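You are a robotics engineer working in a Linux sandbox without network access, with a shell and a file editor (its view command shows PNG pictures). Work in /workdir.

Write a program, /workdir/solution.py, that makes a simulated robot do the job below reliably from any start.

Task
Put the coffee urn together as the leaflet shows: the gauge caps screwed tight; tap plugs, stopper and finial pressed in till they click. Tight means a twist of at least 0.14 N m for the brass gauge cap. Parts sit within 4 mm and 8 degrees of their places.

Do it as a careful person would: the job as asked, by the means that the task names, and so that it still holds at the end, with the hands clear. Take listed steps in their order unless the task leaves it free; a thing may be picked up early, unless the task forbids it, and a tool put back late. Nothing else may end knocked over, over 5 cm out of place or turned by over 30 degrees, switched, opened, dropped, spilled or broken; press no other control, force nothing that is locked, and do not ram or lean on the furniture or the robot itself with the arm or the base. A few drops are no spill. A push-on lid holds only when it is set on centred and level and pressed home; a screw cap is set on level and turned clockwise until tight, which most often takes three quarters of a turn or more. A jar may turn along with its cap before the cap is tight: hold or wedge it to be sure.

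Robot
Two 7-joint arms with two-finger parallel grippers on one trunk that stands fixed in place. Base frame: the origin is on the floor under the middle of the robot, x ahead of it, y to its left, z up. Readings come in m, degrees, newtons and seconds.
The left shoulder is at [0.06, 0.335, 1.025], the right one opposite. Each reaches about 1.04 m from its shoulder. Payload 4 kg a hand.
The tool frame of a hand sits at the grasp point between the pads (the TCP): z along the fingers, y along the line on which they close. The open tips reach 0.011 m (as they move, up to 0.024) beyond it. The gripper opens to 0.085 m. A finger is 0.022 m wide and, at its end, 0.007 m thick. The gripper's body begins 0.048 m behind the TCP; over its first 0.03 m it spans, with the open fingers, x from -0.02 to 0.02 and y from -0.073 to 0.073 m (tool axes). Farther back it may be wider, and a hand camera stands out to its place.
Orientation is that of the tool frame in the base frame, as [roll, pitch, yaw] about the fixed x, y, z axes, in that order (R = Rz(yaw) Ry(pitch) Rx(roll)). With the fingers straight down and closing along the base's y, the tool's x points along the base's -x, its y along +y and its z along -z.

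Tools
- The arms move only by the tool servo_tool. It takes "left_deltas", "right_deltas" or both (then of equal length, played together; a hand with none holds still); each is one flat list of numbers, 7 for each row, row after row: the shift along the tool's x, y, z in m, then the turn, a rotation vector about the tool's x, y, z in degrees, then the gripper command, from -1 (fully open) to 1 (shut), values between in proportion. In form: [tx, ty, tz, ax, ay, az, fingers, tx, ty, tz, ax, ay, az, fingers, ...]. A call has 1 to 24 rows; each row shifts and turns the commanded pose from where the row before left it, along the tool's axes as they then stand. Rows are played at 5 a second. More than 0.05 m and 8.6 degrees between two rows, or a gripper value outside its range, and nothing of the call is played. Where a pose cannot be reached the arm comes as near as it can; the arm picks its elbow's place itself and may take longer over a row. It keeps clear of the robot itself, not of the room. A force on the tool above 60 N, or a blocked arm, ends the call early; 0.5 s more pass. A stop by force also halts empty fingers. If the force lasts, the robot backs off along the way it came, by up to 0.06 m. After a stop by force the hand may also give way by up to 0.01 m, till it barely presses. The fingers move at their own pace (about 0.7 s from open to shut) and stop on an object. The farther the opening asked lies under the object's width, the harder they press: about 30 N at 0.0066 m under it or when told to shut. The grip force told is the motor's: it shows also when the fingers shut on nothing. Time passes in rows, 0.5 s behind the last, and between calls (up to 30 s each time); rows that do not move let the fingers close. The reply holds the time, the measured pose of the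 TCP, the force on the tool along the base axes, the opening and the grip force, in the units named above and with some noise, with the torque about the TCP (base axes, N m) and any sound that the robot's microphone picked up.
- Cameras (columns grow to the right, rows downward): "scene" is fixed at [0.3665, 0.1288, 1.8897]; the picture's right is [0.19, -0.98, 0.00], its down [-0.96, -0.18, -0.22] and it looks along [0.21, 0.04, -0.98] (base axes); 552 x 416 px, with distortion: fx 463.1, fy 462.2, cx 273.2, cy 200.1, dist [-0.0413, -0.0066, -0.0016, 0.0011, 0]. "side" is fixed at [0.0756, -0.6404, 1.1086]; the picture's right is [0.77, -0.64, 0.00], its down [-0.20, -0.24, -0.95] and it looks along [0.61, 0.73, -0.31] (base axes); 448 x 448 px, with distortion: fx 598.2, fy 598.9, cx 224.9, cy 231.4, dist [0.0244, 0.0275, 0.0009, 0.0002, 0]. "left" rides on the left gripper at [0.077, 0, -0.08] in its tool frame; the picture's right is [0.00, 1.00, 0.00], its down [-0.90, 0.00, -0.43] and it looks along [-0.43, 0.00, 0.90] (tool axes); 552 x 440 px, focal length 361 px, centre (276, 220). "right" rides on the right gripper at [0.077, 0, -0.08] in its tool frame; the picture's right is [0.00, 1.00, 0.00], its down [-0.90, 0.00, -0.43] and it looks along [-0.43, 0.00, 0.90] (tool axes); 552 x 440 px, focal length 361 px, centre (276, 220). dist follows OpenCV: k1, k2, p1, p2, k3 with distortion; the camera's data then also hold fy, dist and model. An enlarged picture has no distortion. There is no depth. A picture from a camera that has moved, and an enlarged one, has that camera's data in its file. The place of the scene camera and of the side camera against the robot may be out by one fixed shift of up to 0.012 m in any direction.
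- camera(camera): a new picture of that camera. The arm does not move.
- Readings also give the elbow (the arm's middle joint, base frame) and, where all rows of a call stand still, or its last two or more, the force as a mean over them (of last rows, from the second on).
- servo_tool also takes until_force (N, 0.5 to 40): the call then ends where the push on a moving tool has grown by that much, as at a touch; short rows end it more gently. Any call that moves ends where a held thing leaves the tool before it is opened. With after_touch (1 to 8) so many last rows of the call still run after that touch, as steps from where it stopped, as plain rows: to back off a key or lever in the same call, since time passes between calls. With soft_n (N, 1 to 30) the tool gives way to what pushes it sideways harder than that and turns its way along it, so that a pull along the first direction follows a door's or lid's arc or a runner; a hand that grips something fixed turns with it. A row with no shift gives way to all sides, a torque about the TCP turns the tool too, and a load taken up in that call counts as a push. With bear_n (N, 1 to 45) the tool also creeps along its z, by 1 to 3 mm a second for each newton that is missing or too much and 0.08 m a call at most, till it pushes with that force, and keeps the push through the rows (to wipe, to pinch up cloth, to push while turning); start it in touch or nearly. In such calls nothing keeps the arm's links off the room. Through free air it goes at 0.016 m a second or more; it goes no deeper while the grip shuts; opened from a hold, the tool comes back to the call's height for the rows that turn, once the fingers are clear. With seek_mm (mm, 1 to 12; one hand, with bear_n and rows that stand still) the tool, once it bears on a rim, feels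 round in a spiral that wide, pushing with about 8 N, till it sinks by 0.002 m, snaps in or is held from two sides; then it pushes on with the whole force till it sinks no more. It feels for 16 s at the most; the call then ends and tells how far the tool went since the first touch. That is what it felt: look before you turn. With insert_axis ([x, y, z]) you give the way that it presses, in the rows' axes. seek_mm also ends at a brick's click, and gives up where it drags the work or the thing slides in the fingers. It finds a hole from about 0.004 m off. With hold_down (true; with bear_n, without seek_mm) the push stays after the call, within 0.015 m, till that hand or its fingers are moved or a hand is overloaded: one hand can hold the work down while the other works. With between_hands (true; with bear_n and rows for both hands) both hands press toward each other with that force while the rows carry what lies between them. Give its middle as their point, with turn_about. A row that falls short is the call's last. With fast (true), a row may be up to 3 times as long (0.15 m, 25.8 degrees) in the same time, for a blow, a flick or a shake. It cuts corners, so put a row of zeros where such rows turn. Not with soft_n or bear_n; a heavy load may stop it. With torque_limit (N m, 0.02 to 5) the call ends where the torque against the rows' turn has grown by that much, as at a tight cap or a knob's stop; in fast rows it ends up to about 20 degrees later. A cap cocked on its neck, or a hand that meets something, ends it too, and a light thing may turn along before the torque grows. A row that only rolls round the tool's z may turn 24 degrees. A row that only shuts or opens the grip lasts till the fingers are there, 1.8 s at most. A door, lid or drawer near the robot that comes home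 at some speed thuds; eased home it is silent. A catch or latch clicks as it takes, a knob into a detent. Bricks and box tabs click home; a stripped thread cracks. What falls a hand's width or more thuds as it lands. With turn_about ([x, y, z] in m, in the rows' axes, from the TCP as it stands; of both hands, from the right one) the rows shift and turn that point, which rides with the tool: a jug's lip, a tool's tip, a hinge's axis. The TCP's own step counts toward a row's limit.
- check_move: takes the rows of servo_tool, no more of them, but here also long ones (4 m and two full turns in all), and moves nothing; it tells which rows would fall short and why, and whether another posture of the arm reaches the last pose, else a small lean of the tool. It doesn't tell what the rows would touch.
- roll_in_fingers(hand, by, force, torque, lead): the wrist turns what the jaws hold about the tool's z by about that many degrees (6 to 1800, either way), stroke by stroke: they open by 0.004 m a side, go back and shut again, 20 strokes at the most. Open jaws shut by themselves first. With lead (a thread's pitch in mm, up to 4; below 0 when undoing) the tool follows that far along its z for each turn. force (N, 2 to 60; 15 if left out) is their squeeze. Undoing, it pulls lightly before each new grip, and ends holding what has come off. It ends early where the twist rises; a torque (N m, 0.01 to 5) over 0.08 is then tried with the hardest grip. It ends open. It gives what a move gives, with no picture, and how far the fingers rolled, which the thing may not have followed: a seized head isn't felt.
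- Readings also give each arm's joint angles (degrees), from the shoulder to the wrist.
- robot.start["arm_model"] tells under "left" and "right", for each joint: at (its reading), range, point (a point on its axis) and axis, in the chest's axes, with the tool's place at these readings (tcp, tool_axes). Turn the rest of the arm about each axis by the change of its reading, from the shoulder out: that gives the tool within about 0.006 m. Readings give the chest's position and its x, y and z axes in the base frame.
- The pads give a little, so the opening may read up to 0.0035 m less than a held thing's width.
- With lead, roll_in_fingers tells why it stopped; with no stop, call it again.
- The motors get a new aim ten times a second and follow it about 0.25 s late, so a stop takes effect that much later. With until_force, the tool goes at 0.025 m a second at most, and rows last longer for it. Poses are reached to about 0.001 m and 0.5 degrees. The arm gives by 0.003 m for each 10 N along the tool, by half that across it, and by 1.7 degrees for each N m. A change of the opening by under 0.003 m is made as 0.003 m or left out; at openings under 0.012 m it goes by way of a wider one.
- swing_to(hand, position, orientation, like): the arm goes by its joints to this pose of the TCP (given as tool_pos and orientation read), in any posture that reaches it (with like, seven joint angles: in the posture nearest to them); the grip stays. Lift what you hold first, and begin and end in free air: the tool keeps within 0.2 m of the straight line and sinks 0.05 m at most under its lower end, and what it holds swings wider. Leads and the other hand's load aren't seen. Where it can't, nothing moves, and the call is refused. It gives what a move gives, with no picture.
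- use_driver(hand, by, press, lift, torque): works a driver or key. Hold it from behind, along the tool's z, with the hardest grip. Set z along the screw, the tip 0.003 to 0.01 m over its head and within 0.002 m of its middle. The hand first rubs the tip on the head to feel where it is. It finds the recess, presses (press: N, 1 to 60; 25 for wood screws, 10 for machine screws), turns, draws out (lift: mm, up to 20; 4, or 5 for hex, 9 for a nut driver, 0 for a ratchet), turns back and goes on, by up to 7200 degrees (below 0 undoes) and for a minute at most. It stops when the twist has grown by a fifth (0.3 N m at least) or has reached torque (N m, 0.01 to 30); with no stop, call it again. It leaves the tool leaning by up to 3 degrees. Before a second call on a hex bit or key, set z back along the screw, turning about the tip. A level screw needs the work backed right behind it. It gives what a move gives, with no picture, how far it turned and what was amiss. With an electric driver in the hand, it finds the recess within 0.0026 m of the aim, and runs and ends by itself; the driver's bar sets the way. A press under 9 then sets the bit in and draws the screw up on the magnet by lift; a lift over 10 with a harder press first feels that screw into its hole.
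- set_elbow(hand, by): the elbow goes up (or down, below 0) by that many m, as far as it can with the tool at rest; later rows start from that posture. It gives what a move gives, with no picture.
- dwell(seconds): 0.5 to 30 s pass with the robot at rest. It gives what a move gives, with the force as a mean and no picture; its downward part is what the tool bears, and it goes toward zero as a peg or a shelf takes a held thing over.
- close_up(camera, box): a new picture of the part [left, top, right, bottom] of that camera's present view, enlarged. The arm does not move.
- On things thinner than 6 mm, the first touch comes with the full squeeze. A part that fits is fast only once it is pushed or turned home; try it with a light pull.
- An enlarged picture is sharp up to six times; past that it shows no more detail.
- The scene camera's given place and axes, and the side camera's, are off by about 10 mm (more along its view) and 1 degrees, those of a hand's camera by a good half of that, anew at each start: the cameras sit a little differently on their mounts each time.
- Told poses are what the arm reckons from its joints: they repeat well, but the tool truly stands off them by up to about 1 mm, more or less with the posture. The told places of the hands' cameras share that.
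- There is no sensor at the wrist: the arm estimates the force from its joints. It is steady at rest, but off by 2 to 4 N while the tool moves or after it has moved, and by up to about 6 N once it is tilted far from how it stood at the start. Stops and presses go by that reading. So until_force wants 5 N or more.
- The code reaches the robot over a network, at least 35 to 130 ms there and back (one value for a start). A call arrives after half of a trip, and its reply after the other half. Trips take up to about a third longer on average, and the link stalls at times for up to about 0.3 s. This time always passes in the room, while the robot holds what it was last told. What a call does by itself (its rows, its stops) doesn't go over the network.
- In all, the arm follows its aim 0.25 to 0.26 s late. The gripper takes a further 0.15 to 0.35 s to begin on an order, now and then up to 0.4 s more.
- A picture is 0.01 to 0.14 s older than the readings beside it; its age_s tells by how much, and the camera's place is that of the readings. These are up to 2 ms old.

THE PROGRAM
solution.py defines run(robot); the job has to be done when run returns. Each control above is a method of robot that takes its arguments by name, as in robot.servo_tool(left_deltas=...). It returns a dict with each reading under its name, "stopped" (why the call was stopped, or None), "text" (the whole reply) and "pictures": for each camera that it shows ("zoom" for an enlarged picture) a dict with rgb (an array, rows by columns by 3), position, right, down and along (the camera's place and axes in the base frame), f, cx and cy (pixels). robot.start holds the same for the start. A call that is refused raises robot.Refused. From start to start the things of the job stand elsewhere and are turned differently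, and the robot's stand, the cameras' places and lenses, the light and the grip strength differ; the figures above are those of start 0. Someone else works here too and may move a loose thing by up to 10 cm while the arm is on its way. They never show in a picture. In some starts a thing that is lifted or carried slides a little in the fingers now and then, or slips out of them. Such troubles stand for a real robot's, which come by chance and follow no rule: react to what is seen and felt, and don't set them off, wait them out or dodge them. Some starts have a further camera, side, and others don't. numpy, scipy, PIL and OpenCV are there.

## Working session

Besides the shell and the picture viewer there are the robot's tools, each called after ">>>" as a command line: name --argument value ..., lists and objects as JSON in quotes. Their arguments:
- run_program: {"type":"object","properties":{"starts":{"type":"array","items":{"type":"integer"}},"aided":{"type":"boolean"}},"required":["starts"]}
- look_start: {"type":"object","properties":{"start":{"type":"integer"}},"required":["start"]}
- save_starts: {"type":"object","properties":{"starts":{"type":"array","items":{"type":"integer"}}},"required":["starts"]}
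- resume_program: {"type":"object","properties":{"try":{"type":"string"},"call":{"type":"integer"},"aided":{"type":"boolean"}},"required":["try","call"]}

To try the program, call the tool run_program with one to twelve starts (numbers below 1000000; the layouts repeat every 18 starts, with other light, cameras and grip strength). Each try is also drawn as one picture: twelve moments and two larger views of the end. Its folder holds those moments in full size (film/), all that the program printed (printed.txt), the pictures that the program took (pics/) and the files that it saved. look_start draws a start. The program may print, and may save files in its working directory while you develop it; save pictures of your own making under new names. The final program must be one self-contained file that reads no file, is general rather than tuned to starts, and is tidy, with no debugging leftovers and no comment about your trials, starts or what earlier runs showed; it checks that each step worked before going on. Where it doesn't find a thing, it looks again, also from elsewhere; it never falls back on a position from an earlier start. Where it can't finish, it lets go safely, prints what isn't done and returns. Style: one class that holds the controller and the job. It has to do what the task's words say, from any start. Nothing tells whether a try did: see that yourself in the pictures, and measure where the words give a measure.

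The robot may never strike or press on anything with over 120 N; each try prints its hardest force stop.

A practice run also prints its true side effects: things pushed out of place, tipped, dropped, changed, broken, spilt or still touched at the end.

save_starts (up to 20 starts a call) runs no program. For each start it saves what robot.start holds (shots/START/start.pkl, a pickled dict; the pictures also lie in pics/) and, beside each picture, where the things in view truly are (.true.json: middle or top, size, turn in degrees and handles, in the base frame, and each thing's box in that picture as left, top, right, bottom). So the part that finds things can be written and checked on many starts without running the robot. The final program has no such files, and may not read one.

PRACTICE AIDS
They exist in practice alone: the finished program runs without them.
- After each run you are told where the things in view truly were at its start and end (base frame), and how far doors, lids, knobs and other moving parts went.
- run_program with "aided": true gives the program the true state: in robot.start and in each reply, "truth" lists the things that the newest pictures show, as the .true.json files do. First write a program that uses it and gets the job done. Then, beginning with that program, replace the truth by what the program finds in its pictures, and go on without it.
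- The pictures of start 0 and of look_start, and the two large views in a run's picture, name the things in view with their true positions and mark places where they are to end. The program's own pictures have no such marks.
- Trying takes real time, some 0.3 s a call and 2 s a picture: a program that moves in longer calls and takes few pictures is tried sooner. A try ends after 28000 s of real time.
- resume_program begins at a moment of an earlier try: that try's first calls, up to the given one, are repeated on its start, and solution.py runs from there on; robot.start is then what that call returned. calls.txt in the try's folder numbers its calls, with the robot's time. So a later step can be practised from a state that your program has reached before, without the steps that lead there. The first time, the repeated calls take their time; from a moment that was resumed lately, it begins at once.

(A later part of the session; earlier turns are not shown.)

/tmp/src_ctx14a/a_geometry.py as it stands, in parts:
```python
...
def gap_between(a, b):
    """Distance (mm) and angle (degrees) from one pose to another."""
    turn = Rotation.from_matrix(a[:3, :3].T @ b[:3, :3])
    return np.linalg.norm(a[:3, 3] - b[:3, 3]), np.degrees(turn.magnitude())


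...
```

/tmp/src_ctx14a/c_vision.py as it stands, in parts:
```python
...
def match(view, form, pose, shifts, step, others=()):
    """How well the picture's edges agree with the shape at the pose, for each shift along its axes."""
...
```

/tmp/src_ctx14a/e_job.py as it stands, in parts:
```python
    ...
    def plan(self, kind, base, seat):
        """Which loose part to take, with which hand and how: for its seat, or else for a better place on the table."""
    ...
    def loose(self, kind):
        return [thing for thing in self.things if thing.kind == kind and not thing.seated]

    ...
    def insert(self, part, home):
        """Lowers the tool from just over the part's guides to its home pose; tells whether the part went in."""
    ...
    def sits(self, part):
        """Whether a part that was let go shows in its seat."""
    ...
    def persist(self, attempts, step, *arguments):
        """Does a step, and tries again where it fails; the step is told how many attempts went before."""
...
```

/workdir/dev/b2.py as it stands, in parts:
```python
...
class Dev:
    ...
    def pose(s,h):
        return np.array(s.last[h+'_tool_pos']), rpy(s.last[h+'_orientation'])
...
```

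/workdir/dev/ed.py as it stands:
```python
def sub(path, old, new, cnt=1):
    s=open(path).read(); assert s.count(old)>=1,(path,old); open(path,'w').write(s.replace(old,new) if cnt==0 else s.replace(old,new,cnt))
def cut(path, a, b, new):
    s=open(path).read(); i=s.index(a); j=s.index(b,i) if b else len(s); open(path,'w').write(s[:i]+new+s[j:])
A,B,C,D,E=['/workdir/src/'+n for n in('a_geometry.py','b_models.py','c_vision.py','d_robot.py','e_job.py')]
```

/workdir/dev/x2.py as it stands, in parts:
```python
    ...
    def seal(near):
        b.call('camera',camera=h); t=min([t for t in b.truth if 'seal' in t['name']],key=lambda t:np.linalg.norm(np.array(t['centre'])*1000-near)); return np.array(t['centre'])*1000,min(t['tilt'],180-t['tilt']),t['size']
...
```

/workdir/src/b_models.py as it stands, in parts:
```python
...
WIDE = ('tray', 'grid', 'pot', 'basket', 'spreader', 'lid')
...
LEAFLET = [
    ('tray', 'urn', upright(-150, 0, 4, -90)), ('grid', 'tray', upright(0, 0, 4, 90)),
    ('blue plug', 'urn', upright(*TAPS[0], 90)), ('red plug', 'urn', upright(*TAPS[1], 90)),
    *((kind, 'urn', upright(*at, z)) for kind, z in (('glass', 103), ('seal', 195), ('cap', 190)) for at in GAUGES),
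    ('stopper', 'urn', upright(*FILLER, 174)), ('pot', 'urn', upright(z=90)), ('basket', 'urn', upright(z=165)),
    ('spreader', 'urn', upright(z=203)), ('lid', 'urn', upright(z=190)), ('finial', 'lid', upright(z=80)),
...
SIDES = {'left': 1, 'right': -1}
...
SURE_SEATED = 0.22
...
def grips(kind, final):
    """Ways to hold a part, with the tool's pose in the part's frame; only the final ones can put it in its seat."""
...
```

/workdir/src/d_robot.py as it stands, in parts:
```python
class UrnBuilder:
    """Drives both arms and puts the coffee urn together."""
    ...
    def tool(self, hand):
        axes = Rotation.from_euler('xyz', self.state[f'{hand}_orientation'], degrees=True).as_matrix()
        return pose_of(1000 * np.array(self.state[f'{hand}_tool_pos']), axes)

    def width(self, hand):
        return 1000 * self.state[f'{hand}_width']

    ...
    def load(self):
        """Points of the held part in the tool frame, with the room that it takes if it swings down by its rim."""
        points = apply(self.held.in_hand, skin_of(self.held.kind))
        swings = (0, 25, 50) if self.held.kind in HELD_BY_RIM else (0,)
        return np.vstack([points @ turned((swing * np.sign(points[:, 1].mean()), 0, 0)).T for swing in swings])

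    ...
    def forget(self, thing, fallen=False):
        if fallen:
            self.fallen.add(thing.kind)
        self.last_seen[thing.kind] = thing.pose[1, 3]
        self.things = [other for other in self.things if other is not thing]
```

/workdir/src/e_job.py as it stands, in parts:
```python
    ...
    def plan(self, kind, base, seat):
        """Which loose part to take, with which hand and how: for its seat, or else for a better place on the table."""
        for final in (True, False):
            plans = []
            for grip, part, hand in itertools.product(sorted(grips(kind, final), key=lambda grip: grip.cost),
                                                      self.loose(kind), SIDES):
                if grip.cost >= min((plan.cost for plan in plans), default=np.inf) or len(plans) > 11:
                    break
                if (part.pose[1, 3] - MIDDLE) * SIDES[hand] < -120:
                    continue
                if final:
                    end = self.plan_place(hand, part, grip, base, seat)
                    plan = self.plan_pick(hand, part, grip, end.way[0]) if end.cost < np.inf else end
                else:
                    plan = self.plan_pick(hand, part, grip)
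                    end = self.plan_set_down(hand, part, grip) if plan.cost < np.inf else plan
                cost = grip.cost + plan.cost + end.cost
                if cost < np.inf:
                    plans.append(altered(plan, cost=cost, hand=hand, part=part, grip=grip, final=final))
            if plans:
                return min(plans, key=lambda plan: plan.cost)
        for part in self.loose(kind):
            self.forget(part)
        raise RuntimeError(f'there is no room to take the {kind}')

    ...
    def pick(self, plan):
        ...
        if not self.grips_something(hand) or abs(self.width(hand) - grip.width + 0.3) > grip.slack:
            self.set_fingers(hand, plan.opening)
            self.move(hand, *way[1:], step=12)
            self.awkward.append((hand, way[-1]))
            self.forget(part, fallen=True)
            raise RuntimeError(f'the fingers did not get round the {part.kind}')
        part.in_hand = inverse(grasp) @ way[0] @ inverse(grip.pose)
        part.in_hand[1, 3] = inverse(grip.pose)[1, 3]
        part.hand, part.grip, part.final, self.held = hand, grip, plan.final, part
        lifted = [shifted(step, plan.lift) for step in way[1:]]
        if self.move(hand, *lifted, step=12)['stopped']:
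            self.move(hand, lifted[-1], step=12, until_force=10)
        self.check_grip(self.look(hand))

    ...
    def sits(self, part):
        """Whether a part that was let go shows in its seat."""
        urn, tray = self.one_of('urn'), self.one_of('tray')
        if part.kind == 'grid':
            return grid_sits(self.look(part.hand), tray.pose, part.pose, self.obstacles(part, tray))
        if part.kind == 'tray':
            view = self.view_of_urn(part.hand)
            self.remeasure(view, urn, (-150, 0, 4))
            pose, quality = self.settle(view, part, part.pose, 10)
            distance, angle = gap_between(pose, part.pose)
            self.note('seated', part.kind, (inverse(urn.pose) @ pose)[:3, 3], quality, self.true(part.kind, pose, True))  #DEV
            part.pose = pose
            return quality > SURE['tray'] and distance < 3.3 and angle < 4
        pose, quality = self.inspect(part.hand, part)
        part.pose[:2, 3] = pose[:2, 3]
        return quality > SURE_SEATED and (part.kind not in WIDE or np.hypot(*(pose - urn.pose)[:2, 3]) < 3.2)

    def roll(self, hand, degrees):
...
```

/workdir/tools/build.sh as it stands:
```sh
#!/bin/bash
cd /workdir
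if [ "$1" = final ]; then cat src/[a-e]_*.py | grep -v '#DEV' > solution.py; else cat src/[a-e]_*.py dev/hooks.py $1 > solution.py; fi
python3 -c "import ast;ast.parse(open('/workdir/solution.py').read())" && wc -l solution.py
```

```bash
cd /workdir && cat > /tmp/e2.py <<'EOF'
exec(open('/workdir/dev/ed.py').read())
sub(E, """        part.pose[:2, 3] = pose[:2, 3]
        return quality > SURE_SEATED and (part.kind not in WIDE or np.hypot(*(pose - urn.pose)[:2, 3]) < 3.2)
""", """        perched = part.kind == 'seal' and pose[2, 3] > part.pose[2, 3] + 3.5
        off_centre = part.kind in WIDE and np.hypot(*(pose - urn.pose)[:2, 3]) > 3.2
        part.pose[:2, 3] = pose[:2, 3]
        return quality > SURE_SEATED and not perched and not off_centre
""")
sub(E, """        for final in (True, False):
            plans = []
            for grip, part, hand in itertools.product(sorted(grips(kind, final), key=lambda grip: grip.cost),
                                                      self.loose(kind), SIDES):
""", """        in_the_way = [part for part in self.loose(kind) if gap_between(part.pose, base.pose @ seat)[0] < 20]
        for final in (True, False):
            plans = []
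            for grip, part, hand in itertools.product(sorted(grips(kind, final), key=lambda grip: grip.cost),
                                                      in_the_way or self.loose(kind), SIDES):
""")
sub(E, """        part.hand, part.grip, part.final, self.held = hand, grip, plan.final, part
""", """        perched = part.kind == 'seal' and pose[2, 3] > self.table + 150  # On the end of a glass it may sit askew.
        part.hand, part.grip, part.final, self.held = hand, grip, plan.final and not perched, part
""")
EOF
python3 /tmp/e2.py
cat > tools/resume_seal.py <<'EOF'
"""python3 tools/resume_seal.py RUN... -> /tmp/r.py: resumes right before the inspection of a perched seal."""
import sys,pickle,base64,re,numpy as np
from types import SimpleNamespace
ST={}
for run in sys.argv[1:]:
    L=open(f'/workdir/runs/{run}/out.txt').read().split('\n')
    i=[i for i,l in enumerate(L) if (m:=re.match(r'\s+seated seal \[([^\]]*)\]',l)) and float(m[1].split()[2])>3.5][0]
    pic,n=map(int,re.match(r'\s+pic (\d+) #(\d+)',L[i-3]).groups())
    ds=pickle.load(open(f'/workdir/runs/{run}/log.pkl','rb')); d=ds[pic]
    things=[SimpleNamespace(kind=t.kind,seated=t.seated,pose=t.pose) for t in d['things']]
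    pos=np.array(re.search(r'\[([^\]]*)\]',L[i-4])[1].split(),float)
    ST[run]=dict(things=things,table=d['table'],mounts={x['hand']:x['mount'] for x in ds if x['n']<=d['n']},whites={x['hand']:x['white'] for x in ds},pos=pos)
    if run.startswith('075'):
        e=pickle.load(open('/workdir/runs/074_start200/log.pkl','rb'))
        ST[run]['mounts']={x['hand']:x['mount'] for x in e}; ST[run]['whites']={x['hand']:x['white'] for x in e}
    print(run,'call',n-1,pos)
open('/tmp/r.py','w').write(f'''
import base64
ALL=pickle.loads(base64.b64decode({base64.b64encode(pickle.dumps(ST))!r}))
def _assemble(self,steps):
    ST=min(ALL.values(),key=lambda s:np.linalg.norm(s['pos']-self.tool('right')[:3,3]))
    self.things,self.table,self.mounts,self.whites=ST['things'],ST['table'],ST['mounts'],ST['whites']
    for h in SIDES: self.fingers[h]=self.width(h)
    seals=[t for t in self.things if t.kind=='seal' and t.seated]
    part=min(seals,key=lambda t:gap_between(t.pose,self.tool('right'))[0]); part.hand='right'
    del steps[10:]
    del steps[:6+len(seals)]
    if not self.sits(part):
        print('Trying again: perched')
        self.forget(part,fallen=True); steps.insert(0,LEAFLET[5+len(seals)])
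    while steps:
        self.awkward=[]
        if steps[0][0]=='cap': break
        part=self.persist(20,self.put_in,*steps[0])
        steps.pop(0)
UrnBuilder.assemble=_assemble
_init0=UrnBuilder.__init__
def _init1(self,robot):
    fake=dict(position=[0,0,0],right=[1,0,0],down=[0,1,0],along=[0,0,1])
    robot.start['pictures']=dict(left=fake,right=fake)
    _init0(self,robot)
UrnBuilder.__init__=_init1
''')
EOF
python3 tools/resume_seal.py 055_start125 056_start132 061_start155 061_start159 068_start180 075_start200 && tools/build.sh /tmp/r.py; wc -l runs/075_start200/calls.txt; sed -n '1,3p;333,337p' runs/075_start200/calls.txt
```

```text
055_start125 call 241 [618.3 147.2 996.9]
056_start132 call 250 [618.5 148.4 995.6]
061_start155 call 279 [622.5  69.  995.9]
061_start159 call 282 [622.9  69.6 996.5]
068_start180 call 278 [619.6 147.6 996.4]
075_start200 call 74 [621.2 148.9 996.8]
2017 solution.py
629 runs/075_start200/calls.txt
1 1.4 s servo_tool
2 10.3 s swing_to
3 11.6 s servo_tool
333 459.0 s servo_tool
334 460.0 s servo_tool
335 461.9 s servo_tool
336 462.0 s camera
337 464.1 s servo_tool
```

>>> resume_program --try "075_start200" --call 335

```text
start 200: the program ran to its end; ended at 925 s after 472 calls; force stops 0; side effects: none; picture: runs/076_start200/film.png
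truly, at the start (base frame, m): inner coffee pot middle [0.77, 0.292, 0.78], turned -79.0 degrees; brass filter basket middle [0.727, 0.444, 0.75], turned -88.0 degrees; water spreader middle [0.555, 0.441, 0.733], turned -91.0 degrees; domed urn lid middle [0.877, -0.22, 0.765], turned -84.0 degrees; urn drip tray middle [0.545, 0.302, 0.73], turned -88.0 degrees; black drip grid middle [0.646, 0.277, 0.734], turned -91.0 degrees; gauge glass middle [0.637, -0.046, 0.777], turned -85.0 degrees; orange gauge seal middle [0.564, -0.053, 0.724], turned -100.0 degrees; gauge glass middle [0.641, -0.093, 0.777], turned -85.0 degrees; orange gauge seal middle [0.504, -0.082, 0.724], turned -85.0 degrees; brass finial middle [0.714, -0.048, 0.738], turned -71.0 degrees; brass gauge cap middle [0.534, -0.146, 0.734], turned -122.0 degrees; blue tap plug middle [0.645, -0.143, 0.748], turned -85.0 degrees; brass gauge cap middle [0.518, -0.198, 0.734], turned -104.0 degrees; red tap plug middle [0.65, -0.199, 0.748], turned -85.0 degrees; black filler stopper middle [0.572, -0.203, 0.734], turned -105.0 degrees
truly, at the end (base frame, m): inner coffee pot middle [0.77, 0.292, 0.78], turned -79.0 degrees; brass filter basket middle [0.727, 0.444, 0.75], turned -88.0 degrees; water spreader middle [0.555, 0.441, 0.733], turned -91.0 degrees; domed urn lid middle [0.877, -0.22, 0.765], turned -84.0 degrees; urn drip tray middle [0.566, 0.11, 0.734], turned -90.0 degrees; black drip grid middle [0.567, 0.11, 0.742], turned -90.0 degrees; gauge glass middle [0.623, 0.07, 0.875], turned -75.0 degrees; orange gauge seal middle [0.623, 0.149, 0.919], turned -89.0 degrees; gauge glass middle [0.623, 0.15, 0.875], turned -60.0 degrees; orange gauge seal middle [0.593, 0.119, 0.747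], turned -46.0 degrees; brass finial middle [0.714, -0.048, 0.738], turned -71.0 degrees; brass gauge cap middle [0.534, -0.146, 0.734], turned -122.0 degrees; blue tap plug middle [0.567, 0.15, 0.831], turned -91.0 degrees; brass gauge cap middle [0.518, -0.198, 0.734], turned -104.0 degrees; red tap plug middle [0.567, 0.07, 0.831], turned -89.0 degrees; black filler stopper middle [0.572, -0.203, 0.734], turned -105.0 degrees
Trying again: perched
Trying again: the seal got stuck on the end of the glass.
Trying again: the seal has to be taken anew.
Trying again: the seal got stuck on the end of the glass.
Trying again: the seal has to be taken anew.
Stopped: the seal is nowhere to be seen. Not done: seal, cap, cap.
spent {'camera': (74, 38), 'servo_tool': (129, 131), 'check_move': (63, 25), 'close_up': (200, 110), 'swing_to': (6, 9)} 471 cpu 162
```

>>> resume_program --try "056_start132" --call 250 --aided true

```text
start 132: the program ran to its end; ended at 497 s after 96 calls; force stops 0; side effects: none; picture: runs/077_start132/film.png
truly, at the start (base frame, m): inner coffee pot middle [0.763, 0.29, 0.78], turned -84.0 degrees; brass filter basket middle [0.767, 0.482, 0.75], turned -89.0 degrees; water spreader middle [0.569, 0.508, 0.733], turned -118.0 degrees; domed urn lid middle [0.859, -0.139, 0.765], turned -94.0 degrees; urn drip tray middle [0.542, 0.329, 0.73], turned -91.0 degrees; black drip grid middle [0.642, 0.287, 0.734], turned -86.0 degrees; gauge glass middle [0.621, -0.125, 0.777], turned -84.0 degrees; orange gauge seal middle [0.552, -0.045, 0.724], turned -95.0 degrees; gauge glass middle [0.625, -0.172, 0.777], turned -84.0 degrees; orange gauge seal middle [0.516, -0.041, 0.724], turned -92.0 degrees; brass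 finial middle [0.619, -0.045, 0.738], turned -61.0 degrees; brass gauge cap middle [0.509, -0.095, 0.734], turned -92.0 degrees; blue tap plug middle [0.63, -0.222, 0.748], turned -84.0 degrees; brass gauge cap middle [0.561, -0.214, 0.734], turned -92.0 degrees; red tap plug middle [0.636, -0.278, 0.748], turned -84.0 degrees; black filler stopper middle [0.565, -0.311, 0.734], turned -89.0 degrees
truly, at the end (base frame, m): inner coffee pot middle [0.763, 0.29, 0.78], turned -84.0 degrees; brass filter basket middle [0.767, 0.482, 0.75], turned -89.0 degrees; water spreader middle [0.569, 0.508, 0.733], turned -118.0 degrees; domed urn lid middle [0.859, -0.139, 0.765], turned -94.0 degrees; urn drip tray middle [0.567, 0.11, 0.734], turned 90.0 degrees; black drip grid middle [0.566, 0.11, 0.742], turned -90.0 degrees; gauge glass middle [0.622, 0.15, 0.875], turned -61.0 degrees; orange gauge seal middle [0.623, 0.07, 0.919], turned -60.0 degrees; gauge glass middle [0.623, 0.069, 0.875], turned -74.0 degrees; orange gauge seal middle [0.622, 0.15, 0.919], turned -104.0 degrees; brass finial middle [0.619, -0.045, 0.738], turned -61.0 degrees; brass gauge cap middle [0.509, -0.095, 0.734], turned -92.0 degrees; blue tap plug middle [0.567, 0.15, 0.831], turned -90.0 degrees; brass gauge cap middle [0.561, -0.214, 0.734], turned -92.0 degrees; red tap plug middle [0.567, 0.07, 0.831], turned -91.0 degrees; black filler stopper middle [0.565, -0.311, 0.734], turned -89.0 degrees
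Trying again: perched
Trying again: the seal has to be taken anew.
The coffee urn is put together.
spent {'camera': (21, 8), 'servo_tool': (54, 34), 'check_move': (10, 1), 'swing_to': (5, 3), 'close_up': (6, 2)} 55 cpu 8
```

```bash
cd /workdir && sed 's/ j=\[[^]]*\]//' runs/076_start200/out.txt | grep -v "^   pic" | cut -c1-150 | sed -n 1,150p
```

```text
#2 t=464 r [544.8 69.6 1009.5] e[0.6 -0.2 -0.1][0.0 0.0 0.0] F[0.5 0.2 0.6] w=26.0 g=0.1 
   seated seal [2.0 4.2 -2.0] 0.04 0.03 
Trying again: perched
#5 t=466 r [599.8 153.2 1080.9] e[0.1 0.9 -0.7][-0.1 0.2 0.0] F[0.0 1.1 2.8] w=85.2 g=0.0 
#7 t=468 r [488.9 152.8 1096.2] e[-0.9 -0.3 0.3][0.0 0.0 0.0] F[1.4 0.2 2.7] w=85.2 g=0.0 
   seated seal [3.5 0.1 -3.0] 0.05 0.05 
#10 t=472 r [568.0 -163.3 1103.8] e[0.7 -0.8 -0.2][0.3 -0.1 -0.0] F[-0.1 0.3 1.1] w=85.2 g=0.0 
   gone lid 0.00
   gone rack 0.00
   gone stopper 0.00
   gone cap 0.00
   gone cap -0.00
   gone finial 0.05
   gone seal 0.00
   confirm lid [880.6 -221.3 719.1] 0.42 0.52 () 
   confirm stopper [576.4 -207.5 720.4] 0.61 0.50 () 
   confirm cap [522.9 -203.4 720.5] 0.60 0.51 (0.33) 
   confirm cap [538.5 -151.2 720.4] 0.59 0.47 (0.28) 
   confirm finial [715.2 -52.6 720.4] 0.49 0.58 (0.43) 
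   lead seal [593.9 65.1 831.6] 0.18 
   lead seal [565.6 -78.5 728.7] 0.55 
#27 t=481 r [587.3 112.9 1112.2] e[-0.0 0.4 -1.8][-0.3 0.1 -0.1] F[-0.8 -0.6 2.1] w=85.2 g=0.0 
   examined seal [566.9 -74.2 724.9] 0.00 (0.76 0.32) True 
#31 t=487 r [563.5 -75.1 788.3] e[0.7 1.2 0.4][0.1 -0.2 0.1] F[-0.5 0.4 0.9] w=31.6 g=0.0 
   before [2.3 5.4 -0.0] 0.33 
#33 t=488 r [565.3 -70.2 772.8] e[0.2 0.7 -0.1][0.1 -0.2 0.1] F[0.2 -0.4 2.3] w=31.6 g=0.0 
#34 t=490 r [565.0 -71.4 747.6] e[-0.1 -0.5 -0.3][0.1 0.2 -0.2] F[-0.4 0.0 1.7] w=31.6 g=0.1 
#35 t=491 r [565.0 -71.4 747.7]  F[-0.4 -0.1 1.8] w=14.0 g=3.3 
#36 t=493 r [565.0 -70.8 788.0] e[-0.1 0.1 0.1][0.1 0.2 -0.2] F[0.1 0.4 2.0] w=14.0 g=3.2 
   grip 0.75 
   place 11.58 30.00
#39 t=499 r [618.2 149.1 977.3] e[-0.6 1.2 -1.0][-0.4 -0.2 0.3] F[0.2 0.6 1.7] w=14.0 g=4.0 
   grip 0.59 
   base urn [4.4 1.8 -2.5] 0.80 0.64
#41 t=502 r [623.7 149.2 958.9] e[0.0 -0.7 0.2][0.1 -0.1 -0.1] F[-0.7 -0.3 3.0] w=14.0 g=3.3 
   grip 0.61 
   base urn [-0.1 0.6 -0.2] 0.63 0.62
#43 t=503 r [623.0 150.8 957.3] e[-0.2 0.5 0.8][0.1 -0.1 0.1] F[0.2 -0.9 2.3] w=14.0 g=3.3 
#44 t=504 r [623.0 150.3 953.9] e[-0.2 -0.0 0.9][0.1 -0.2 -0.0] F[1.0 0.3 4.7] w=14.0 g=3.2 
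#45 t=506 r [622.9 150.3 951.9]  F[0.2 -0.7 1.3] w=16.8 g=1.3 
#46 t=508 r [623.9 150.8 940.6] e[0.7 0.5 0.6][-0.1 0.1 0.0] F[-0.1 -0.4 2.0] w=17.9 g=4.2 
   height 0.00 
#47 t=509 r [623.8 150.7 940.5]  F[-0.1 -0.6 1.5] w=26.0 g=0.0 
#48 t=510 r [623.7 150.7 949.9] e[0.5 0.4 0.4][-0.1 0.1 0.0] F[-0.2 -0.5 1.6] w=26.0 g=0.2 
#49 t=512 r [623.1 150.5 950.1]  F[-0.2 0.2 2.6] w=17.9 g=9.6 
   ! 17.90 
#50 t=513 r [623.1 150.5 950.1]  F[0.0 0.2 2.5] w=25.6 g=0.1 
#51 t=514 r [623.3 150.2 944.4] e[0.1 -0.1 -0.6][-0.1 0.1 0.0] F[-0.3 -0.2 2.4] w=25.6 g=0.0 
#52 t=516 r [623.3 150.2 944.6]  F[-0.3 -0.2 2.5] w=17.9 g=6.8 
#53 t=517 r [623.3 150.1 957.0] e[0.1 -0.2 0.5][0.3 0.0 0.0] F[-0.1 -0.6 1.3] w=17.9 g=6.2 
#54 t=519 r [623.2 150.4 956.2]  F[-0.2 -0.6 1.6] w=17.9 g=17.4 
#55 t=520 r [623.3 150.0 977.1] e[0.1 -0.4 0.6][0.0 0.0 0.0] F[1.2 0.2 1.3] w=17.9 g=18.1 
Trying again: the seal got stuck on the end of the glass.
#59 t=527 r [673.6 -269.3 787.6] e[-2.0 0.3 0.1][0.0 -0.0 -0.2] F[0.2 0.7 1.5] w=17.9 g=18.0 
#60 t=529 r [676.2 -269.2 749.4] e[0.6 0.4 2.9][0.0 -0.1 -0.2] F[0.7 0.4 3.0] w=17.9 g=18.0 ["stopped in row 8 (right hand): the force on the tool cha
#61 t=531 r [676.2 -269.2 749.4]  F[0.3 0.5 2.7] w=25.6 g=0.0 
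   ! set down 0.00 29.88 
#62 t=532 r [675.3 -270.0 787.5] e[-0.3 -0.4 -0.0][0.0 -0.1 -0.2] F[0.4 0.5 1.5] w=25.6 g=0.1 
Trying again: the seal has to be taken anew.
#64 t=536 r [586.0 112.1 1114.3] e[-1.3 -0.4 0.3][-0.0 0.2 0.1] F[-0.3 -0.9 2.0] w=85.2 g=0.0 
   gone pot 0.23
   confirm pot [770.8 288.1 719.9] 0.44 0.34 () 
   confirm pot [767.8 281.8 720.5] 0.32 0.26 () 
   lead seal [627.2 152.2 926.9] () ()
   lead seal [628.0 72.2 927.5] () ()
   lead seal [596.2 109.0 745.7] 0.63 
   lead seal [680.9 -268.5 728.8] 0.53 
   lead seal [580.0 74.7 838.1] () ()
#75 t=545 r [652.6 -300.9 1049.8] e[1.7 -0.3 -0.2][0.2 -0.2 0.0] F[-0.2 0.7 0.6] w=85.2 g=0.1 
   examined seal [595.4 114.3 744.9] 0.00 (0.73 0.21) True 
#79 t=550 r [567.7 -161.9 1103.7] e[0.4 0.6 -0.3][-0.2 0.2 0.0] F[-0.8 0.5 2.7] w=85.2 g=0.1 
   examined seal [682.4 -276.2 724.9] 0.00 (0.77 0.48) True 
#83 t=557 r [678.8 -278.1 787.7] e[0.3 0.5 -0.2][0.1 -0.1 -0.1] F[0.2 0.0 1.7] w=32.0 g=0.0 
   before [-2.0 5.6 -0.0] 0.35 
#85 t=558 r [676.3 -273.6 773.4] e[-0.3 -0.6 0.5][0.1 -0.1 -0.1] F[0.4 0.5 1.4] w=32.0 g=0.0 
#86 t=560 r [676.2 -273.5 748.1] e[-0.4 -0.5 0.2][0.1 -0.1 0.4] F[-0.4 -0.2 2.1] w=32.0 g=0.0 
#87 t=561 r [676.1 -273.6 748.6]  F[-0.6 -0.4 3.2] w=14.0 g=3.1 
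#88 t=563 r [677.2 -272.1 787.6] e[0.6 0.9 -0.3][-0.4 -0.0 -0.1] F[-0.3 0.3 1.4] w=14.0 g=3.2 
   grip 0.71 
   slid [3.2 -0.3 -0.7] 0.02
   place 6.68 30.00
#91 t=569 r [620.0 147.6 978.4] e[0.4 -0.7 1.6][0.0 0.3 0.0] F[0.0 1.3 1.3] w=14.0 g=3.1 
   grip 0.59 
   base urn [0.1 -0.2 0.2] 0.55 0.63
#93 t=571 r [620.5 148.2 959.6] e[0.3 -0.1 -0.4][0.2 0.1 0.1] F[-0.6 0.6 1.7] w=14.0 g=3.1 
   grip 0.64 
   base urn [-0.1 0.3 -0.2] 0.60 0.64
#95 t=572 r [620.5 148.0 957.5] e[0.4 -0.7 -0.3][0.2 0.0 0.1] F[-0.1 0.5 1.1] w=14.0 g=2.7 
#96 t=573 r [619.9 149.8 956.1] e[-0.2 1.1 1.8][-0.3 -0.4 -0.4] F[-0.3 0.3 3.4] w=14.0 g=3.3 
#97 t=574 r [619.5 149.4 954.7]  F[0.2 0.3 1.6] w=17.2 g=1.0 
#98 t=577 r [621.0 149.4 946.5] e[0.9 0.7 5.2][0.4 -0.2 0.2] F[0.1 0.2 7.6] w=17.9 g=5.4 
#99 t=578 r [620.4 148.9 946.5] e[0.3 0.2 0.0][0.1 0.1 0.1] F[-0.1 -0.2 2.4] w=17.9 g=6.0 
   height 0.00 
#100 t=579 r [620.4 148.7 946.5]  F[0.2 0.0 1.1] w=25.6 g=0.1 
#101 t=580 r [620.4 148.7 951.2] e[0.3 0.0 0.4][0.1 0.1 0.1] F[0.2 -0.6 0.5] w=25.6 g=0.1 
#102 t=582 r [620.4 148.7 951.1]  F[0.1 -0.8 0.7] w=17.9 g=11.8 
   ! 17.90 
#103 t=583 r [620.4 148.7 951.1]  F[0.0 -0.7 0.4] w=25.6 g=0.1 
#104 t=584 r [620.4 148.9 946.1] e[0.3 0.2 -0.2][0.1 0.1 0.1] F[0.3 -0.7 0.8] w=25.6 g=0.0 
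#105 t=585 r [620.1 148.4 946.0]  F[-0.1 -1.1 -0.5] w=17.9 g=6.4 
#106 t=587 r [620.2 149.0 957.9] e[0.1 0.3 0.1][-0.0 -0.2 -0.2] F[0.1 -0.8 0.4] w=17.9 g=6.4 
#107 t=588 r [620.3 148.8 958.2]  F[0.3 -0.5 0.1] w=17.9 g=18.2 
#108 t=590 r [620.2 148.7 977.8] e[-0.1 -0.1 0.0][0.1 -0.1 -0.0] F[0.0 -0.2 1.8] w=17.9 g=18.1 
Trying again: the seal got stuck on the end of the glass.
#112 t=596 r [670.7 -272.6 790.0] e[-1.7 -0.3 1.2][0.0 -0.1 -0.2] F[0.9 0.9 2.8] w=17.9 g=18.2 
#113 t=599 r [672.5 -272.7 747.7] e[0.1 -0.4 -0.1][0.0 -0.1 -0.2] F[1.3 2.0 1.6] w=17.9 g=17.9 
#114 t=600 r [672.4 -272.5 748.1]  F[0.5 1.5 1.7] w=25.2 g=0.1 
   ! set down 0.00 30.03 
#115 t=601 r [672.3 -272.5 788.6] e[-0.1 -0.2 -0.2][0.0 0.0 0.3] F[-0.7 -0.4 1.8] w=25.2 g=0.0 
Trying again: the seal has to be taken anew.
#117 t=605 r [718.0 -148.8 1077.1] e[-0.2 -1.3 -0.2][-0.0 -0.2 -0.1] F[-0.3 0.6 2.8] w=84.8 g=0.2 
   lead seal [680.0 -275.0 724.9] 0.63 
#121 t=610 r [478.2 -137.3 1058.2] e[0.0 0.2 0.9][0.3 0.1 0.0] F[0.8 -1.0 2.2] w=84.8 g=0.1 
   examined seal [683.0 -275.2 724.9] 0.00 (0.73 0.23) True 
#125 t=616 r [652.3 -300.9 1050.2] e[1.4 -0.3 0.2][-0.1 -0.0 0.0] F[-0.3 1.0 1.3] w=84.8 g=0.0 
   gone cap 0.10
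   gone finial 0.18
   confirm cap [719.0 -50.6 720.4] 0.31 0.23 (0.42) 
   confirm cap [544.2 -147.5 720.5] 0.33 0.24 (0.12) 
   confirm finial [720.0 -47.9 720.4] 0.40 0.53 (0.38) 
   lead seal [601.7 110.9 746.3] 0.42 
   lead seal [681.7 -269.4 727.8] 0.57 
   lead seal [579.9 54.3 838.8] () ()
#136 t=623 r [477.2 -137.3 1057.8] e[-1.0 0.2 0.5][-0.0 0.0 0.1] F[1.2 0.3 2.5] w=84.8 g=0.1 
   examined seal [682.3 -272.6 724.9] 0.00 (0.07 0.72) True 
#140 t=628 r [588.2 112.9 1113.0] e[0.9 0.4 -1.0][-0.1 0.4 -0.1] F[-1.2 1.2 1.5] w=84.8 g=0.1 
   examined seal [596.8 114.2 744.8] 17.24 (0.22 0.72) True 
#143 t=634 rswing [469.8 -269.6 1120.1] e[-0.2 0.4 0.1][0.2 -0.0 -0.0] F[0.1 0.6 2.5] w=84.8 g=0.0 
#145 t=636 l [724.2 371.5 1071.4] e[0.1 0.5 -1.1][-0.1 0.3 0.2] F[-1.1 1.4 0.6] w=84.8 g=0.1 
   gone basket 0.00
   gone spreader 0.00
   confirm basket [730.0 438.7 719.9] 0.63 0.29 () 
   confirm basket [728.0 443.9 720.4] 0.34 0.14 () 
   confirm basket [739.2 446.1 720.3] 0.30 0.12 () 
   confirm basket [719.7 435.3 720.3] 0.31 0.13 () 
   confirm pot [773.7 289.8 720.3] 0.44 0.33 () 
   confirm pot [770.7 287.8 720.5] 0.31 0.29 () 
   confirm spreader [563.9 434.8 720.2] 0.49 0.35 () 
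   confirm spreader [730.8 439.8 720.7] 0.44 0.20 () 
   lead seal [615.0 710.0 724.9] 0.29 
   lead seal [701.0 479.1 728.1] 0.17 
   lead seal [724.6 490.9 728.1] 0.19 
   lead seal [686.3 455.6 728.1] 0.15 
#162 t=645 l [573.4 386.7 1099.9] e[-0.2 0.7 0.1][0.0 -0.3 0.0] F[-1.3 1.4 0.6] w=84.8 g=0.0 
   examined seal [615.6 701.5 730.8] 60.19 (0.24 0.19) True 
#166 t=648 l [484.0 361.2 1051.9] e[-0.1 0.2 -0.6][0.1 0.0 0.0] F[-1.5 1.4 -0.6] w=84.8 g=0.1 
   examined seal [733.8 478.9 754.1] 75.08 (0.33 0.36) False 
#170 t=653 l [593.1 110.1 1110.2] e[-0.5 -0.9 0.4][0.3 0.2 -0.2] F[-0.3 1.5 1.1] w=84.8 g=0.1 
   examined seal [702.4 470.8 744.6] 72.93 (0.15 0.40) False 
#174 t=659 l [657.8 516.5 1045.6] e[0.3 0.1 -1.3][-0.4 0.0 0.2] F[-0.5 1.2 0.5] w=84.8 g=0.1 
```

```bash
cd /workdir && sed 's/ j=\[[^]]*\]//' runs/077_start132/out.txt | grep -v "^   pic" | cut -c1-170 | sed -n 1,32p; python3 tools/resume_seal.py 075_start200 && tools/build.sh /tmp/r.py
```

```text
#2 t=376 r [523.5 92.2 1010.8] e[0.1 -0.6 0.1][0.1 0.0 0.1] F[0.3 2.2 -0.2] w=26.0 g=0.1 
   seated seal [-0.4 -0.0 4.0] 0.63 0.55 | true-est [-1.0 0.8 3.3] tilt 21 at [-94.0 40.0 207.0] z [198.0 215.0] yaw -93.0
Trying again: perched
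#5 t=378 r [599.9 152.8 1081.0] e[0.2 0.5 -0.6][-0.2 0.1 -0.3] F[2.6 3.3 -0.1] w=84.7 g=0.0 
#7 t=380 r [489.4 152.7 1095.6] e[-0.5 -0.6 -0.4][0.1 -0.1 0.1] F[2.6 2.4 -0.9] w=84.7 g=0.0 
   seated seal [-1.2 1.0 7.0] 0.75 0.76 | true-est [1.3 -0.8 0.3] tilt 21 at [-94.0 40.0 207.0] z [198.0 215.0] yaw -93.0
#9 t=382 r [489.6 153.0 1120.6] e[0.2 0.3 0.6][0.0 0.0 0.0] F[0.3 2.4 -0.1] w=84.7 g=0.3 
#10 t=386 rswing [469.6 -270.1 1120.2] e[-0.4 -0.1 0.2][0.2 -0.0 -0.1] F[1.9 0.9 0.4] w=84.7 g=0.0 
#12 t=390 l [620.7 151.2 989.4] e[-0.2 -0.1 -0.4][-0.1 -0.1 -0.0] F[-1.3 -0.1 -0.4] w=31.9 g=0.0 
   before [1.4 -0.9 0.1] 0.69 | true-est [-0.1 0.1 0.2] tilt 21
#14 t=391 l [622.1 151.1 975.1] e[-0.2 0.7 0.2][0.1 0.3 0.0] F[-1.0 -0.8 0.5] w=31.9 g=0.1 
#15 t=392 l [621.7 150.0 949.6] e[-0.6 -0.4 -0.3][-0.1 -0.1 0.1] F[-1.3 -1.2 0.6] w=31.9 g=0.0 
#16 t=394 l [622.5 150.1 949.6]  F[-2.0 -0.6 0.6] w=18.8 g=21.3 
#17 t=396 l [622.1 150.2 989.8] e[-0.2 -0.2 -0.1][-0.1 -0.1 0.1] F[-0.3 -1.3 0.0] w=18.8 g=20.8 
#20 t=401 l [598.1 350.1 787.8] e[-0.7 0.1 0.0][0.1 -0.1 -0.3] F[-0.7 -1.5 0.9] w=18.8 g=21.5 
#21 t=403 l [600.3 350.3 748.9] e[1.5 0.3 2.1][0.1 -0.3 0.2] F[-1.0 -0.6 4.6] w=18.8 g=20.8 
#22 t=404 l [599.5 350.6 749.1] e[0.7 0.6 0.2][-0.0 -0.1 0.1] F[-1.1 -1.2 0.5] w=18.8 g=21.4 
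#23 t=405 l [599.4 350.6 749.0]  F[-1.3 -1.0 0.2] w=26.0 g=0.1 
   ! set down 0.00 22.14 | true-est [0.0 0.0 -0.9] tilt 0
#24 t=407 l [598.8 349.5 787.6] e[-0.0 -0.5 -0.2][-0.0 -0.1 0.1] F[-1.4 -1.3 -1.0] w=26.0 g=0.0 
Trying again: the seal has to be taken anew.
#25 t=410 l [600.4 349.5 1120.6] e[1.6 0.0 0.6][0.0 0.0 0.0] F[-1.4 -2.0 -0.4] w=26.0 g=0.0 
#26 t=412 lswing [469.6 409.9 1120.4] e[-0.4 -0.1 0.4][-0.3 -0.1 -0.1] F[-1.2 -0.4 0.5] w=26.0 g=0.0 
#28 t=413 r [566.9 -161.7 1103.7] e[-0.4 0.8 -0.3][-0.3 -0.1 -0.0] F[3.2 2.3 1.1] w=84.7 g=0.1 
   lead seal [573.7 60.5 843.9] () ()
   lead seal [634.5 -281.5 753.4] () ()
   lead seal [623.3 -122.0 753.4] () ()
#34 t=418 r [512.3 -45.3 788.2] e[-0.3 0.2 0.3][0.2 0.1 0.1] F[0.5 2.0 -1.8] w=31.9 g=0.1 
   before [0.2 1.2 -0.1] 0.87 | true-est [-0.1 0.1 -0.8] tilt 0
#36 t=419 r [513.6 -44.7 773.4] e[0.7 -0.4 0.6][0.2 0.1 0.0] F[0.4 3.7 -1.2] w=31.9 g=0.1 
#37 t=421 r [512.2 -44.6 747.6] e[-0.7 -0.3 -0.2][-0.3 -0.0 -0.1] F[-0.4 2.8 0.1] w=31.9 g=0.0 
#38 t=422 r [512.2 -44.7 747.6]  F[-0.4 2.8 0.0] w=14.1 g=3.1 
075_start200 call 74 [621.2 148.9 996.8]
2017 solution.py
```

>>> resume_program --try "075_start200" --call 335 --aided true

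```text
start 200: the program ran to its end; ended at 1828 s after 632 calls; force stops 0; side effects: none; picture: runs/078_start200/film.png
truly, at the start (base frame, m): inner coffee pot middle [0.77, 0.292, 0.78], turned -79.0 degrees; brass filter basket middle [0.727, 0.444, 0.75], turned -88.0 degrees; water spreader middle [0.555, 0.441, 0.733], turned -91.0 degrees; domed urn lid middle [0.877, -0.22, 0.765], turned -84.0 degrees; urn drip tray middle [0.545, 0.302, 0.73], turned -88.0 degrees; black drip grid middle [0.646, 0.277, 0.734], turned -91.0 degrees; gauge glass middle [0.637, -0.046, 0.777], turned -85.0 degrees; orange gauge seal middle [0.564, -0.053, 0.724], turned -100.0 degrees; gauge glass middle [0.641, -0.093, 0.777], turned -85.0 degrees; orange gauge seal middle [0.504, -0.082, 0.724], turned -85.0 degrees; brass finial middle [0.714, -0.048, 0.738], turned -71.0 degrees; brass gauge cap middle [0.534, -0.146, 0.734], turned -122.0 degrees; blue tap plug middle [0.645, -0.143, 0.748], turned -85.0 degrees; brass gauge cap middle [0.518, -0.198, 0.734], turned -104.0 degrees; red tap plug middle [0.65, -0.199, 0.748], turned -85.0 degrees; black filler stopper middle [0.572, -0.203, 0.734], turned -105.0 degrees
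truly, at the end (base frame, m): inner coffee pot middle [0.77, 0.292, 0.78], turned -79.0 degrees; brass filter basket middle [0.727, 0.444, 0.75], turned -88.0 degrees; water spreader middle [0.555, 0.441, 0.733], turned -91.0 degrees; domed urn lid middle [0.877, -0.22, 0.765], turned -84.0 degrees; urn drip tray middle [0.566, 0.11, 0.734], turned -90.0 degrees; black drip grid middle [0.567, 0.11, 0.742], turned -90.0 degrees; gauge glass middle [0.623, 0.07, 0.875], turned -75.0 degrees; orange gauge seal middle [0.623, 0.149, 0.927], turned -92.0 degrees; gauge glass middle [0.623, 0.15, 0.875], turned -60.0 degrees; orange gauge seal middle [0.593, 0.119, 0.747], turned -46.0 degrees; brass finial middle [0.714, -0.048, 0.738], turned -71.0 degrees; brass gauge cap middle [0.534, -0.146, 0.734], turned -122.0 degrees; blue tap plug middle [0.567, 0.15, 0.831], turned -91.0 degrees; brass gauge cap middle [0.518, -0.198, 0.734], turned -104.0 degrees; red tap plug middle [0.567, 0.07, 0.831], turned -89.0 degrees; black filler stopper middle [0.572, -0.203, 0.734], turned -105.0 degrees
Trying again: there is no room to take the seal.
Trying again: there is no room to take the seal.
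Trying again: there is no room to take the seal.
Trying again: there is no room to take the seal.
Trying again: there is no room to take the seal.
Trying again: there is no room to take the seal.
Trying again: there is no room to take the seal.
Trying again: there is no room to take the seal.
Trying again: there is no room to take the seal.
Trying again: there is no room to take the seal.
Stopped: there is no room to take the seal. Not done: seal, cap, cap.
spent {'camera': (159, 56), 'servo_tool': (176, 113), 'swing_to': (7, 6), 'check_move': (125, 154), 'close_up': (164, 55), 'dwell': (1, 0)} 1368 cpu 987
```

```bash
cd /workdir && sed 's/ j=\[[^]]*\]//' runs/078_start200/out.txt | grep -v "^   pic" | cut -c1-190 | sed -n 1,75p; python3 tools/pv.py 078_start200 0:4 c=2 s=0.9
```

```text
#2 t=464 r [543.9 69.6 1009.1] e[-0.3 -0.2 -0.5][0.0 0.0 0.0] F[0.7 -0.1 0.6] w=26.0 g=0.1 
   seated seal [-1.1 3.6 -2.0] 0.05 0.04 | true-est [-29.2 -31.2 -172.2] tilt 17 at [-124.0 9.0 27.0] z [19.0 35.0] yaw -46.0
Trying again: perched
#4 t=466 r [544.9 70.2 1120.6] e[1.0 0.6 0.6][0.0 0.0 0.0] F[-0.8 0.5 1.4] w=25.6 g=0.0 
#5 t=468 rswing [470.0 -269.9 1120.3] e[0.0 0.1 0.3][0.1 0.1 -0.3] F[1.1 0.1 2.7] w=26.0 g=0.1 
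#7 t=471 l [606.2 142.2 1067.9] e[0.2 -0.5 -0.8][-0.2 0.2 -0.2] F[-2.1 0.8 0.5] w=84.8 g=0.0 
#9 t=474 l [495.5 143.0 1083.3] e[-0.7 0.4 0.4][-0.1 0.0 0.0] F[-2.3 0.9 0.9] w=84.8 g=0.1 
   seated seal [1.3 2.0 -0.0] 0.06 0.03 | true-est [-30.2 -31.7 -174.2] tilt 17 at [-124.0 9.0 27.0] z [19.0 35.0] yaw -46.0
#12 t=476 l [573.1 379.2 1091.6] e[-0.3 0.2 1.1][0.3 -0.4 0.1] F[-1.6 1.0 0.2] w=84.8 g=0.1 
   lead seal [610.0 717.5 725.4] 0.29 | true-est [-17.0 -596.3 21.6] tilt 50
   lead seal [592.4 128.0 749.8] 0.16 | true-est [-3.8 -17.8 -2.8] tilt 73
#17 t=479 l [722.9 363.5 1062.3] e[-0.2 -0.5 -1.0][-0.2 0.2 0.1] F[-2.3 0.5 0.0] w=84.8 g=0.1 
   examined seal [609.0 711.1 731.1] 56.68 (0.28 0.36) True | true-est [-16.0 -592.1 15.9] tilt 40
#21 t=485 l [593.3 104.4 1100.1] e[-0.1 0.4 -0.4][0.1 -0.1 0.3] F[-1.6 0.2 -0.1] w=84.8 g=0.0 
   examined seal [593.1 120.3 749.0] 15.99 (0.75 0.80) True | true-est [-0.1 -1.3 -2.0] tilt 17
Trying again: there is no room to take the seal.
#25 t=516 l [606.4 142.9 1068.4] e[0.4 0.2 -0.3][0.2 0.2 -0.2] F[-0.8 1.7 -0.8] w=84.8 g=0.0 
#27 t=518 l [496.8 143.4 1083.5] e[0.4 0.1 0.1][0.0 0.0 0.0] F[-2.4 2.0 0.6] w=84.8 g=0.0 
   seated seal [1.4 2.0 0.0] 0.06 0.03 | true-est [-30.3 -31.7 -174.3] tilt 17 at [-124.0 9.0 27.0] z [19.0 35.0] yaw -46.0
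#30 t=521 l [572.8 378.9 1090.2] e[-0.6 -0.1 -0.3][0.1 -0.0 -0.3] F[-2.3 2.7 1.3] w=84.8 g=0.0 
   lead seal [610.0 717.5 725.4] 0.26 | true-est [-8.2 -611.7 21.6] tilt 73
   lead seal [592.4 125.2 749.7] 0.18 | true-est [-3.8 -12.8 -2.7] tilt 73
#35 t=523 l [573.5 379.1 1090.3] e[0.1 0.1 -0.2][0.1 0.0 0.2] F[-2.3 2.1 1.0] w=84.8 g=0.0 
   examined seal [603.0 736.7 735.2] 90.00 (0.46 0.46) True | true-est [-10.0 -617.7 11.8] tilt 73
   ! lean 90.00 final True w 18.70 world 0.00
#39 t=530 l [610.1 735.6 790.6] e[-0.4 -1.1 -1.8][-0.1 -0.0 -0.0] F[-0.4 1.7 -0.7] w=31.6 g=0.1 
   before [5.5 4.5 0.0] 0.07 | true-est [-15.4 -621.6 11.8] tilt 73
Trying again: the seal is not where it was.
#42 t=535 l [594.8 104.3 1103.4] e[1.4 0.3 2.9][-0.3 -0.3 0.2] F[-1.2 2.0 1.6] w=85.2 g=0.0 
   lead seal [590.0 120.0 725.4] 0.64 | true-est [0.8 -1.0 21.6] tilt 17
   lead seal [621.9 148.7 931.2] () ()
   lead seal [623.2 68.7 930.2] () ()
   lead seal [590.9 114.8 750.4] 0.71 | true-est [-0.1 -0.2 -3.4] tilt 17
   lead seal [563.0 -62.0 729.3] 0.63 | true-est [0.0 -1.6 -5.3] tilt 23
   lead seal [574.0 71.0 843.4] () ()
   lead seal [644.3 -142.7 754.7] () ()
#53 t=542 l [652.3 511.8 1038.2] e[0.1 0.3 0.4][0.1 0.1 0.1] F[-1.5 1.0 0.9] w=85.2 g=0.1 
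   examined seal [593.2 118.7 748.5] 16.91 (0.77 0.72) True | true-est [-0.2 0.3 -1.5] tilt 17
Trying again: there is no room to take the seal.
#57 t=576 l [605.6 142.7 1069.2] e[-0.4 -0.0 0.5][0.2 -0.2 -0.1] F[-1.4 1.5 -0.5] w=85.2 g=0.1 
#59 t=578 l [495.2 143.1 1084.3] e[-0.4 0.2 0.1][-0.2 0.2 -0.2] F[0.0 1.1 0.3] w=85.2 g=0.1 
   seated seal [1.1 -0.8 -0.0] 0.05 0.03 | true-est [-30.0 -28.9 -174.2] tilt 17 at [-124.0 9.0 27.0] z [19.0 35.0] yaw -46.0
#62 t=580 l [593.5 103.2 1099.4] e[0.1 -0.8 -1.1][0.0 0.2 0.0] F[-2.3 2.0 -0.8] w=85.2 g=0.1 
   lead seal [590.0 120.0 725.4] 0.69 | true-est [3.0 -1.0 21.6] tilt 17
   lead seal [621.9 148.7 931.2] () ()
   lead seal [623.2 68.7 930.2] () ()
   lead seal [588.0 114.7 750.2] 0.76 | true-est [0.6 -0.1 -3.2] tilt 17
   lead seal [565.9 -62.1 729.2] 0.69 | true-est [-0.7 -1.5 -5.2] tilt 23
   lead seal [576.2 70.5 842.4] () ()
   lead seal [649.9 -137.2 754.4] () ()
#72 t=586 l [652.3 512.7 1039.3] e[0.1 1.2 1.5][0.1 -0.2 0.1] F[-0.4 0.1 1.6] w=85.2 g=0.0 
   examined seal [593.2 118.8 748.9] 15.56 (0.78 0.75) True | true-est [-0.2 0.2 -1.9] tilt 17
Trying again: there is no room to take the seal.
#76 t=619 l [604.7 142.5 1068.7] e[-1.3 -0.2 0.0][0.1 -0.3 -0.1] F[-1.9 1.3 2.3] w=85.2 g=0.0 
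#78 t=621 l [495.0 142.7 1083.8] e[0.3 -0.1 0.1][-0.1 0.1 -0.2] F[-1.6 1.1 1.1] w=85.2 g=0.0 
   seated seal [1.2 2.3 -3.0] 0.07 0.03 | true-est [-30.1 -32.0 -171.2] tilt 17 at [-124.0 9.0 27.0] z [19.0 35.0] yaw -46.0
#81 t=625 l [721.9 364.9 1063.3] e[-1.2 0.9 -0.0][-0.0 0.2 0.2] F[-1.8 3.0 0.4] w=85.2 g=0.1 
#84 t=628 l [652.7 511.7 1037.8] e[0.5 0.2 0.0][0.1 0.1 -0.0] F[-0.8 -0.3 1.3] w=85.2 g=0.1 
   lead seal [587.5 97.5 725.4] 0.61 | true-est [3.3 19.3 21.6] tilt 6
   lead seal [593.8 127.6 750.4] 0.57 | true-est [-0.8 -4.2 -3.4] tilt 6
   lead seal [563.3 89.2 835.5] 0.17 | true-est [25.3 32.0 -88.5] tilt 73
#90 t=632 l [573.7 378.7 1090.9] e[0.3 -0.3 0.4][0.1 0.0 0.1] F[-0.9 1.7 0.9] w=85.2 g=0.0 
   examined seal [593.4 120.8 749.2] 15.96 (0.78 0.71) True | true-est [-0.4 -1.8 -2.2] tilt 17
Trying again: there is no room to take the seal.
#94 t=664 l [605.8 142.4 1069.2] e[-0.2 -0.3 0.5][-0.1 0.0 -0.4] F[-0.6 2.1 0.5] w=85.2 g=0.0 
#96 t=666 l [495.8 142.6 1084.2] e[-0.0 -0.5 0.0][-0.1 -0.1 -0.1] F[-2.0 1.3 0.3] w=85.2 g=0.1 
   seated seal [1.3 2.2 -3.0] 0.06 0.03 | true-est [-30.3 -31.9 -171.2] tilt 17 at [-124.0 9.0 27.0] z [19.0 35.0] yaw -46.0
#99 t=669 l [721.7 365.6 1063.2] e[-1.4 1.6 -0.1][0.2 0.0 0.1] F[-1.6 1.3 -0.4] w=85.2 g=0.0 
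#102 t=672 l [651.1 511.2 1037.3] e[-1.1 -0.3 -0.5][-0.3 -0.1 0.3] F[-1.7 0.8 1.6] w=85.2 g=0.1 
   lead seal [587.5 97.5 725.4] 0.61 | true-est [3.3 19.3 21.6] tilt 6
   lead seal [593.7 124.8 750.4] 0.58 | true-est [-0.7 -3.6 -3.4] tilt 6
   lead seal [560.7 -61.2 728.2] 0.46 | true-est [0.1 -4.6 -4.2] tilt 0
   lead seal [563.9 91.9 839.1] 0.24 | true-est [29.1 40.3 -92.1] tilt 73
#109 t=676 l [573.2 379.2 1090.9] e[-0.2 0.2 0.4][0.3 -0.0 0.1] F[-1.2 2.7 0.8] w=85.2 g=0.1 
   examined seal [593.1 120.5 749.0] 16.16 (0.75 0.75) True | true-est [-0.1 -1.5 -2.0] tilt 17
```

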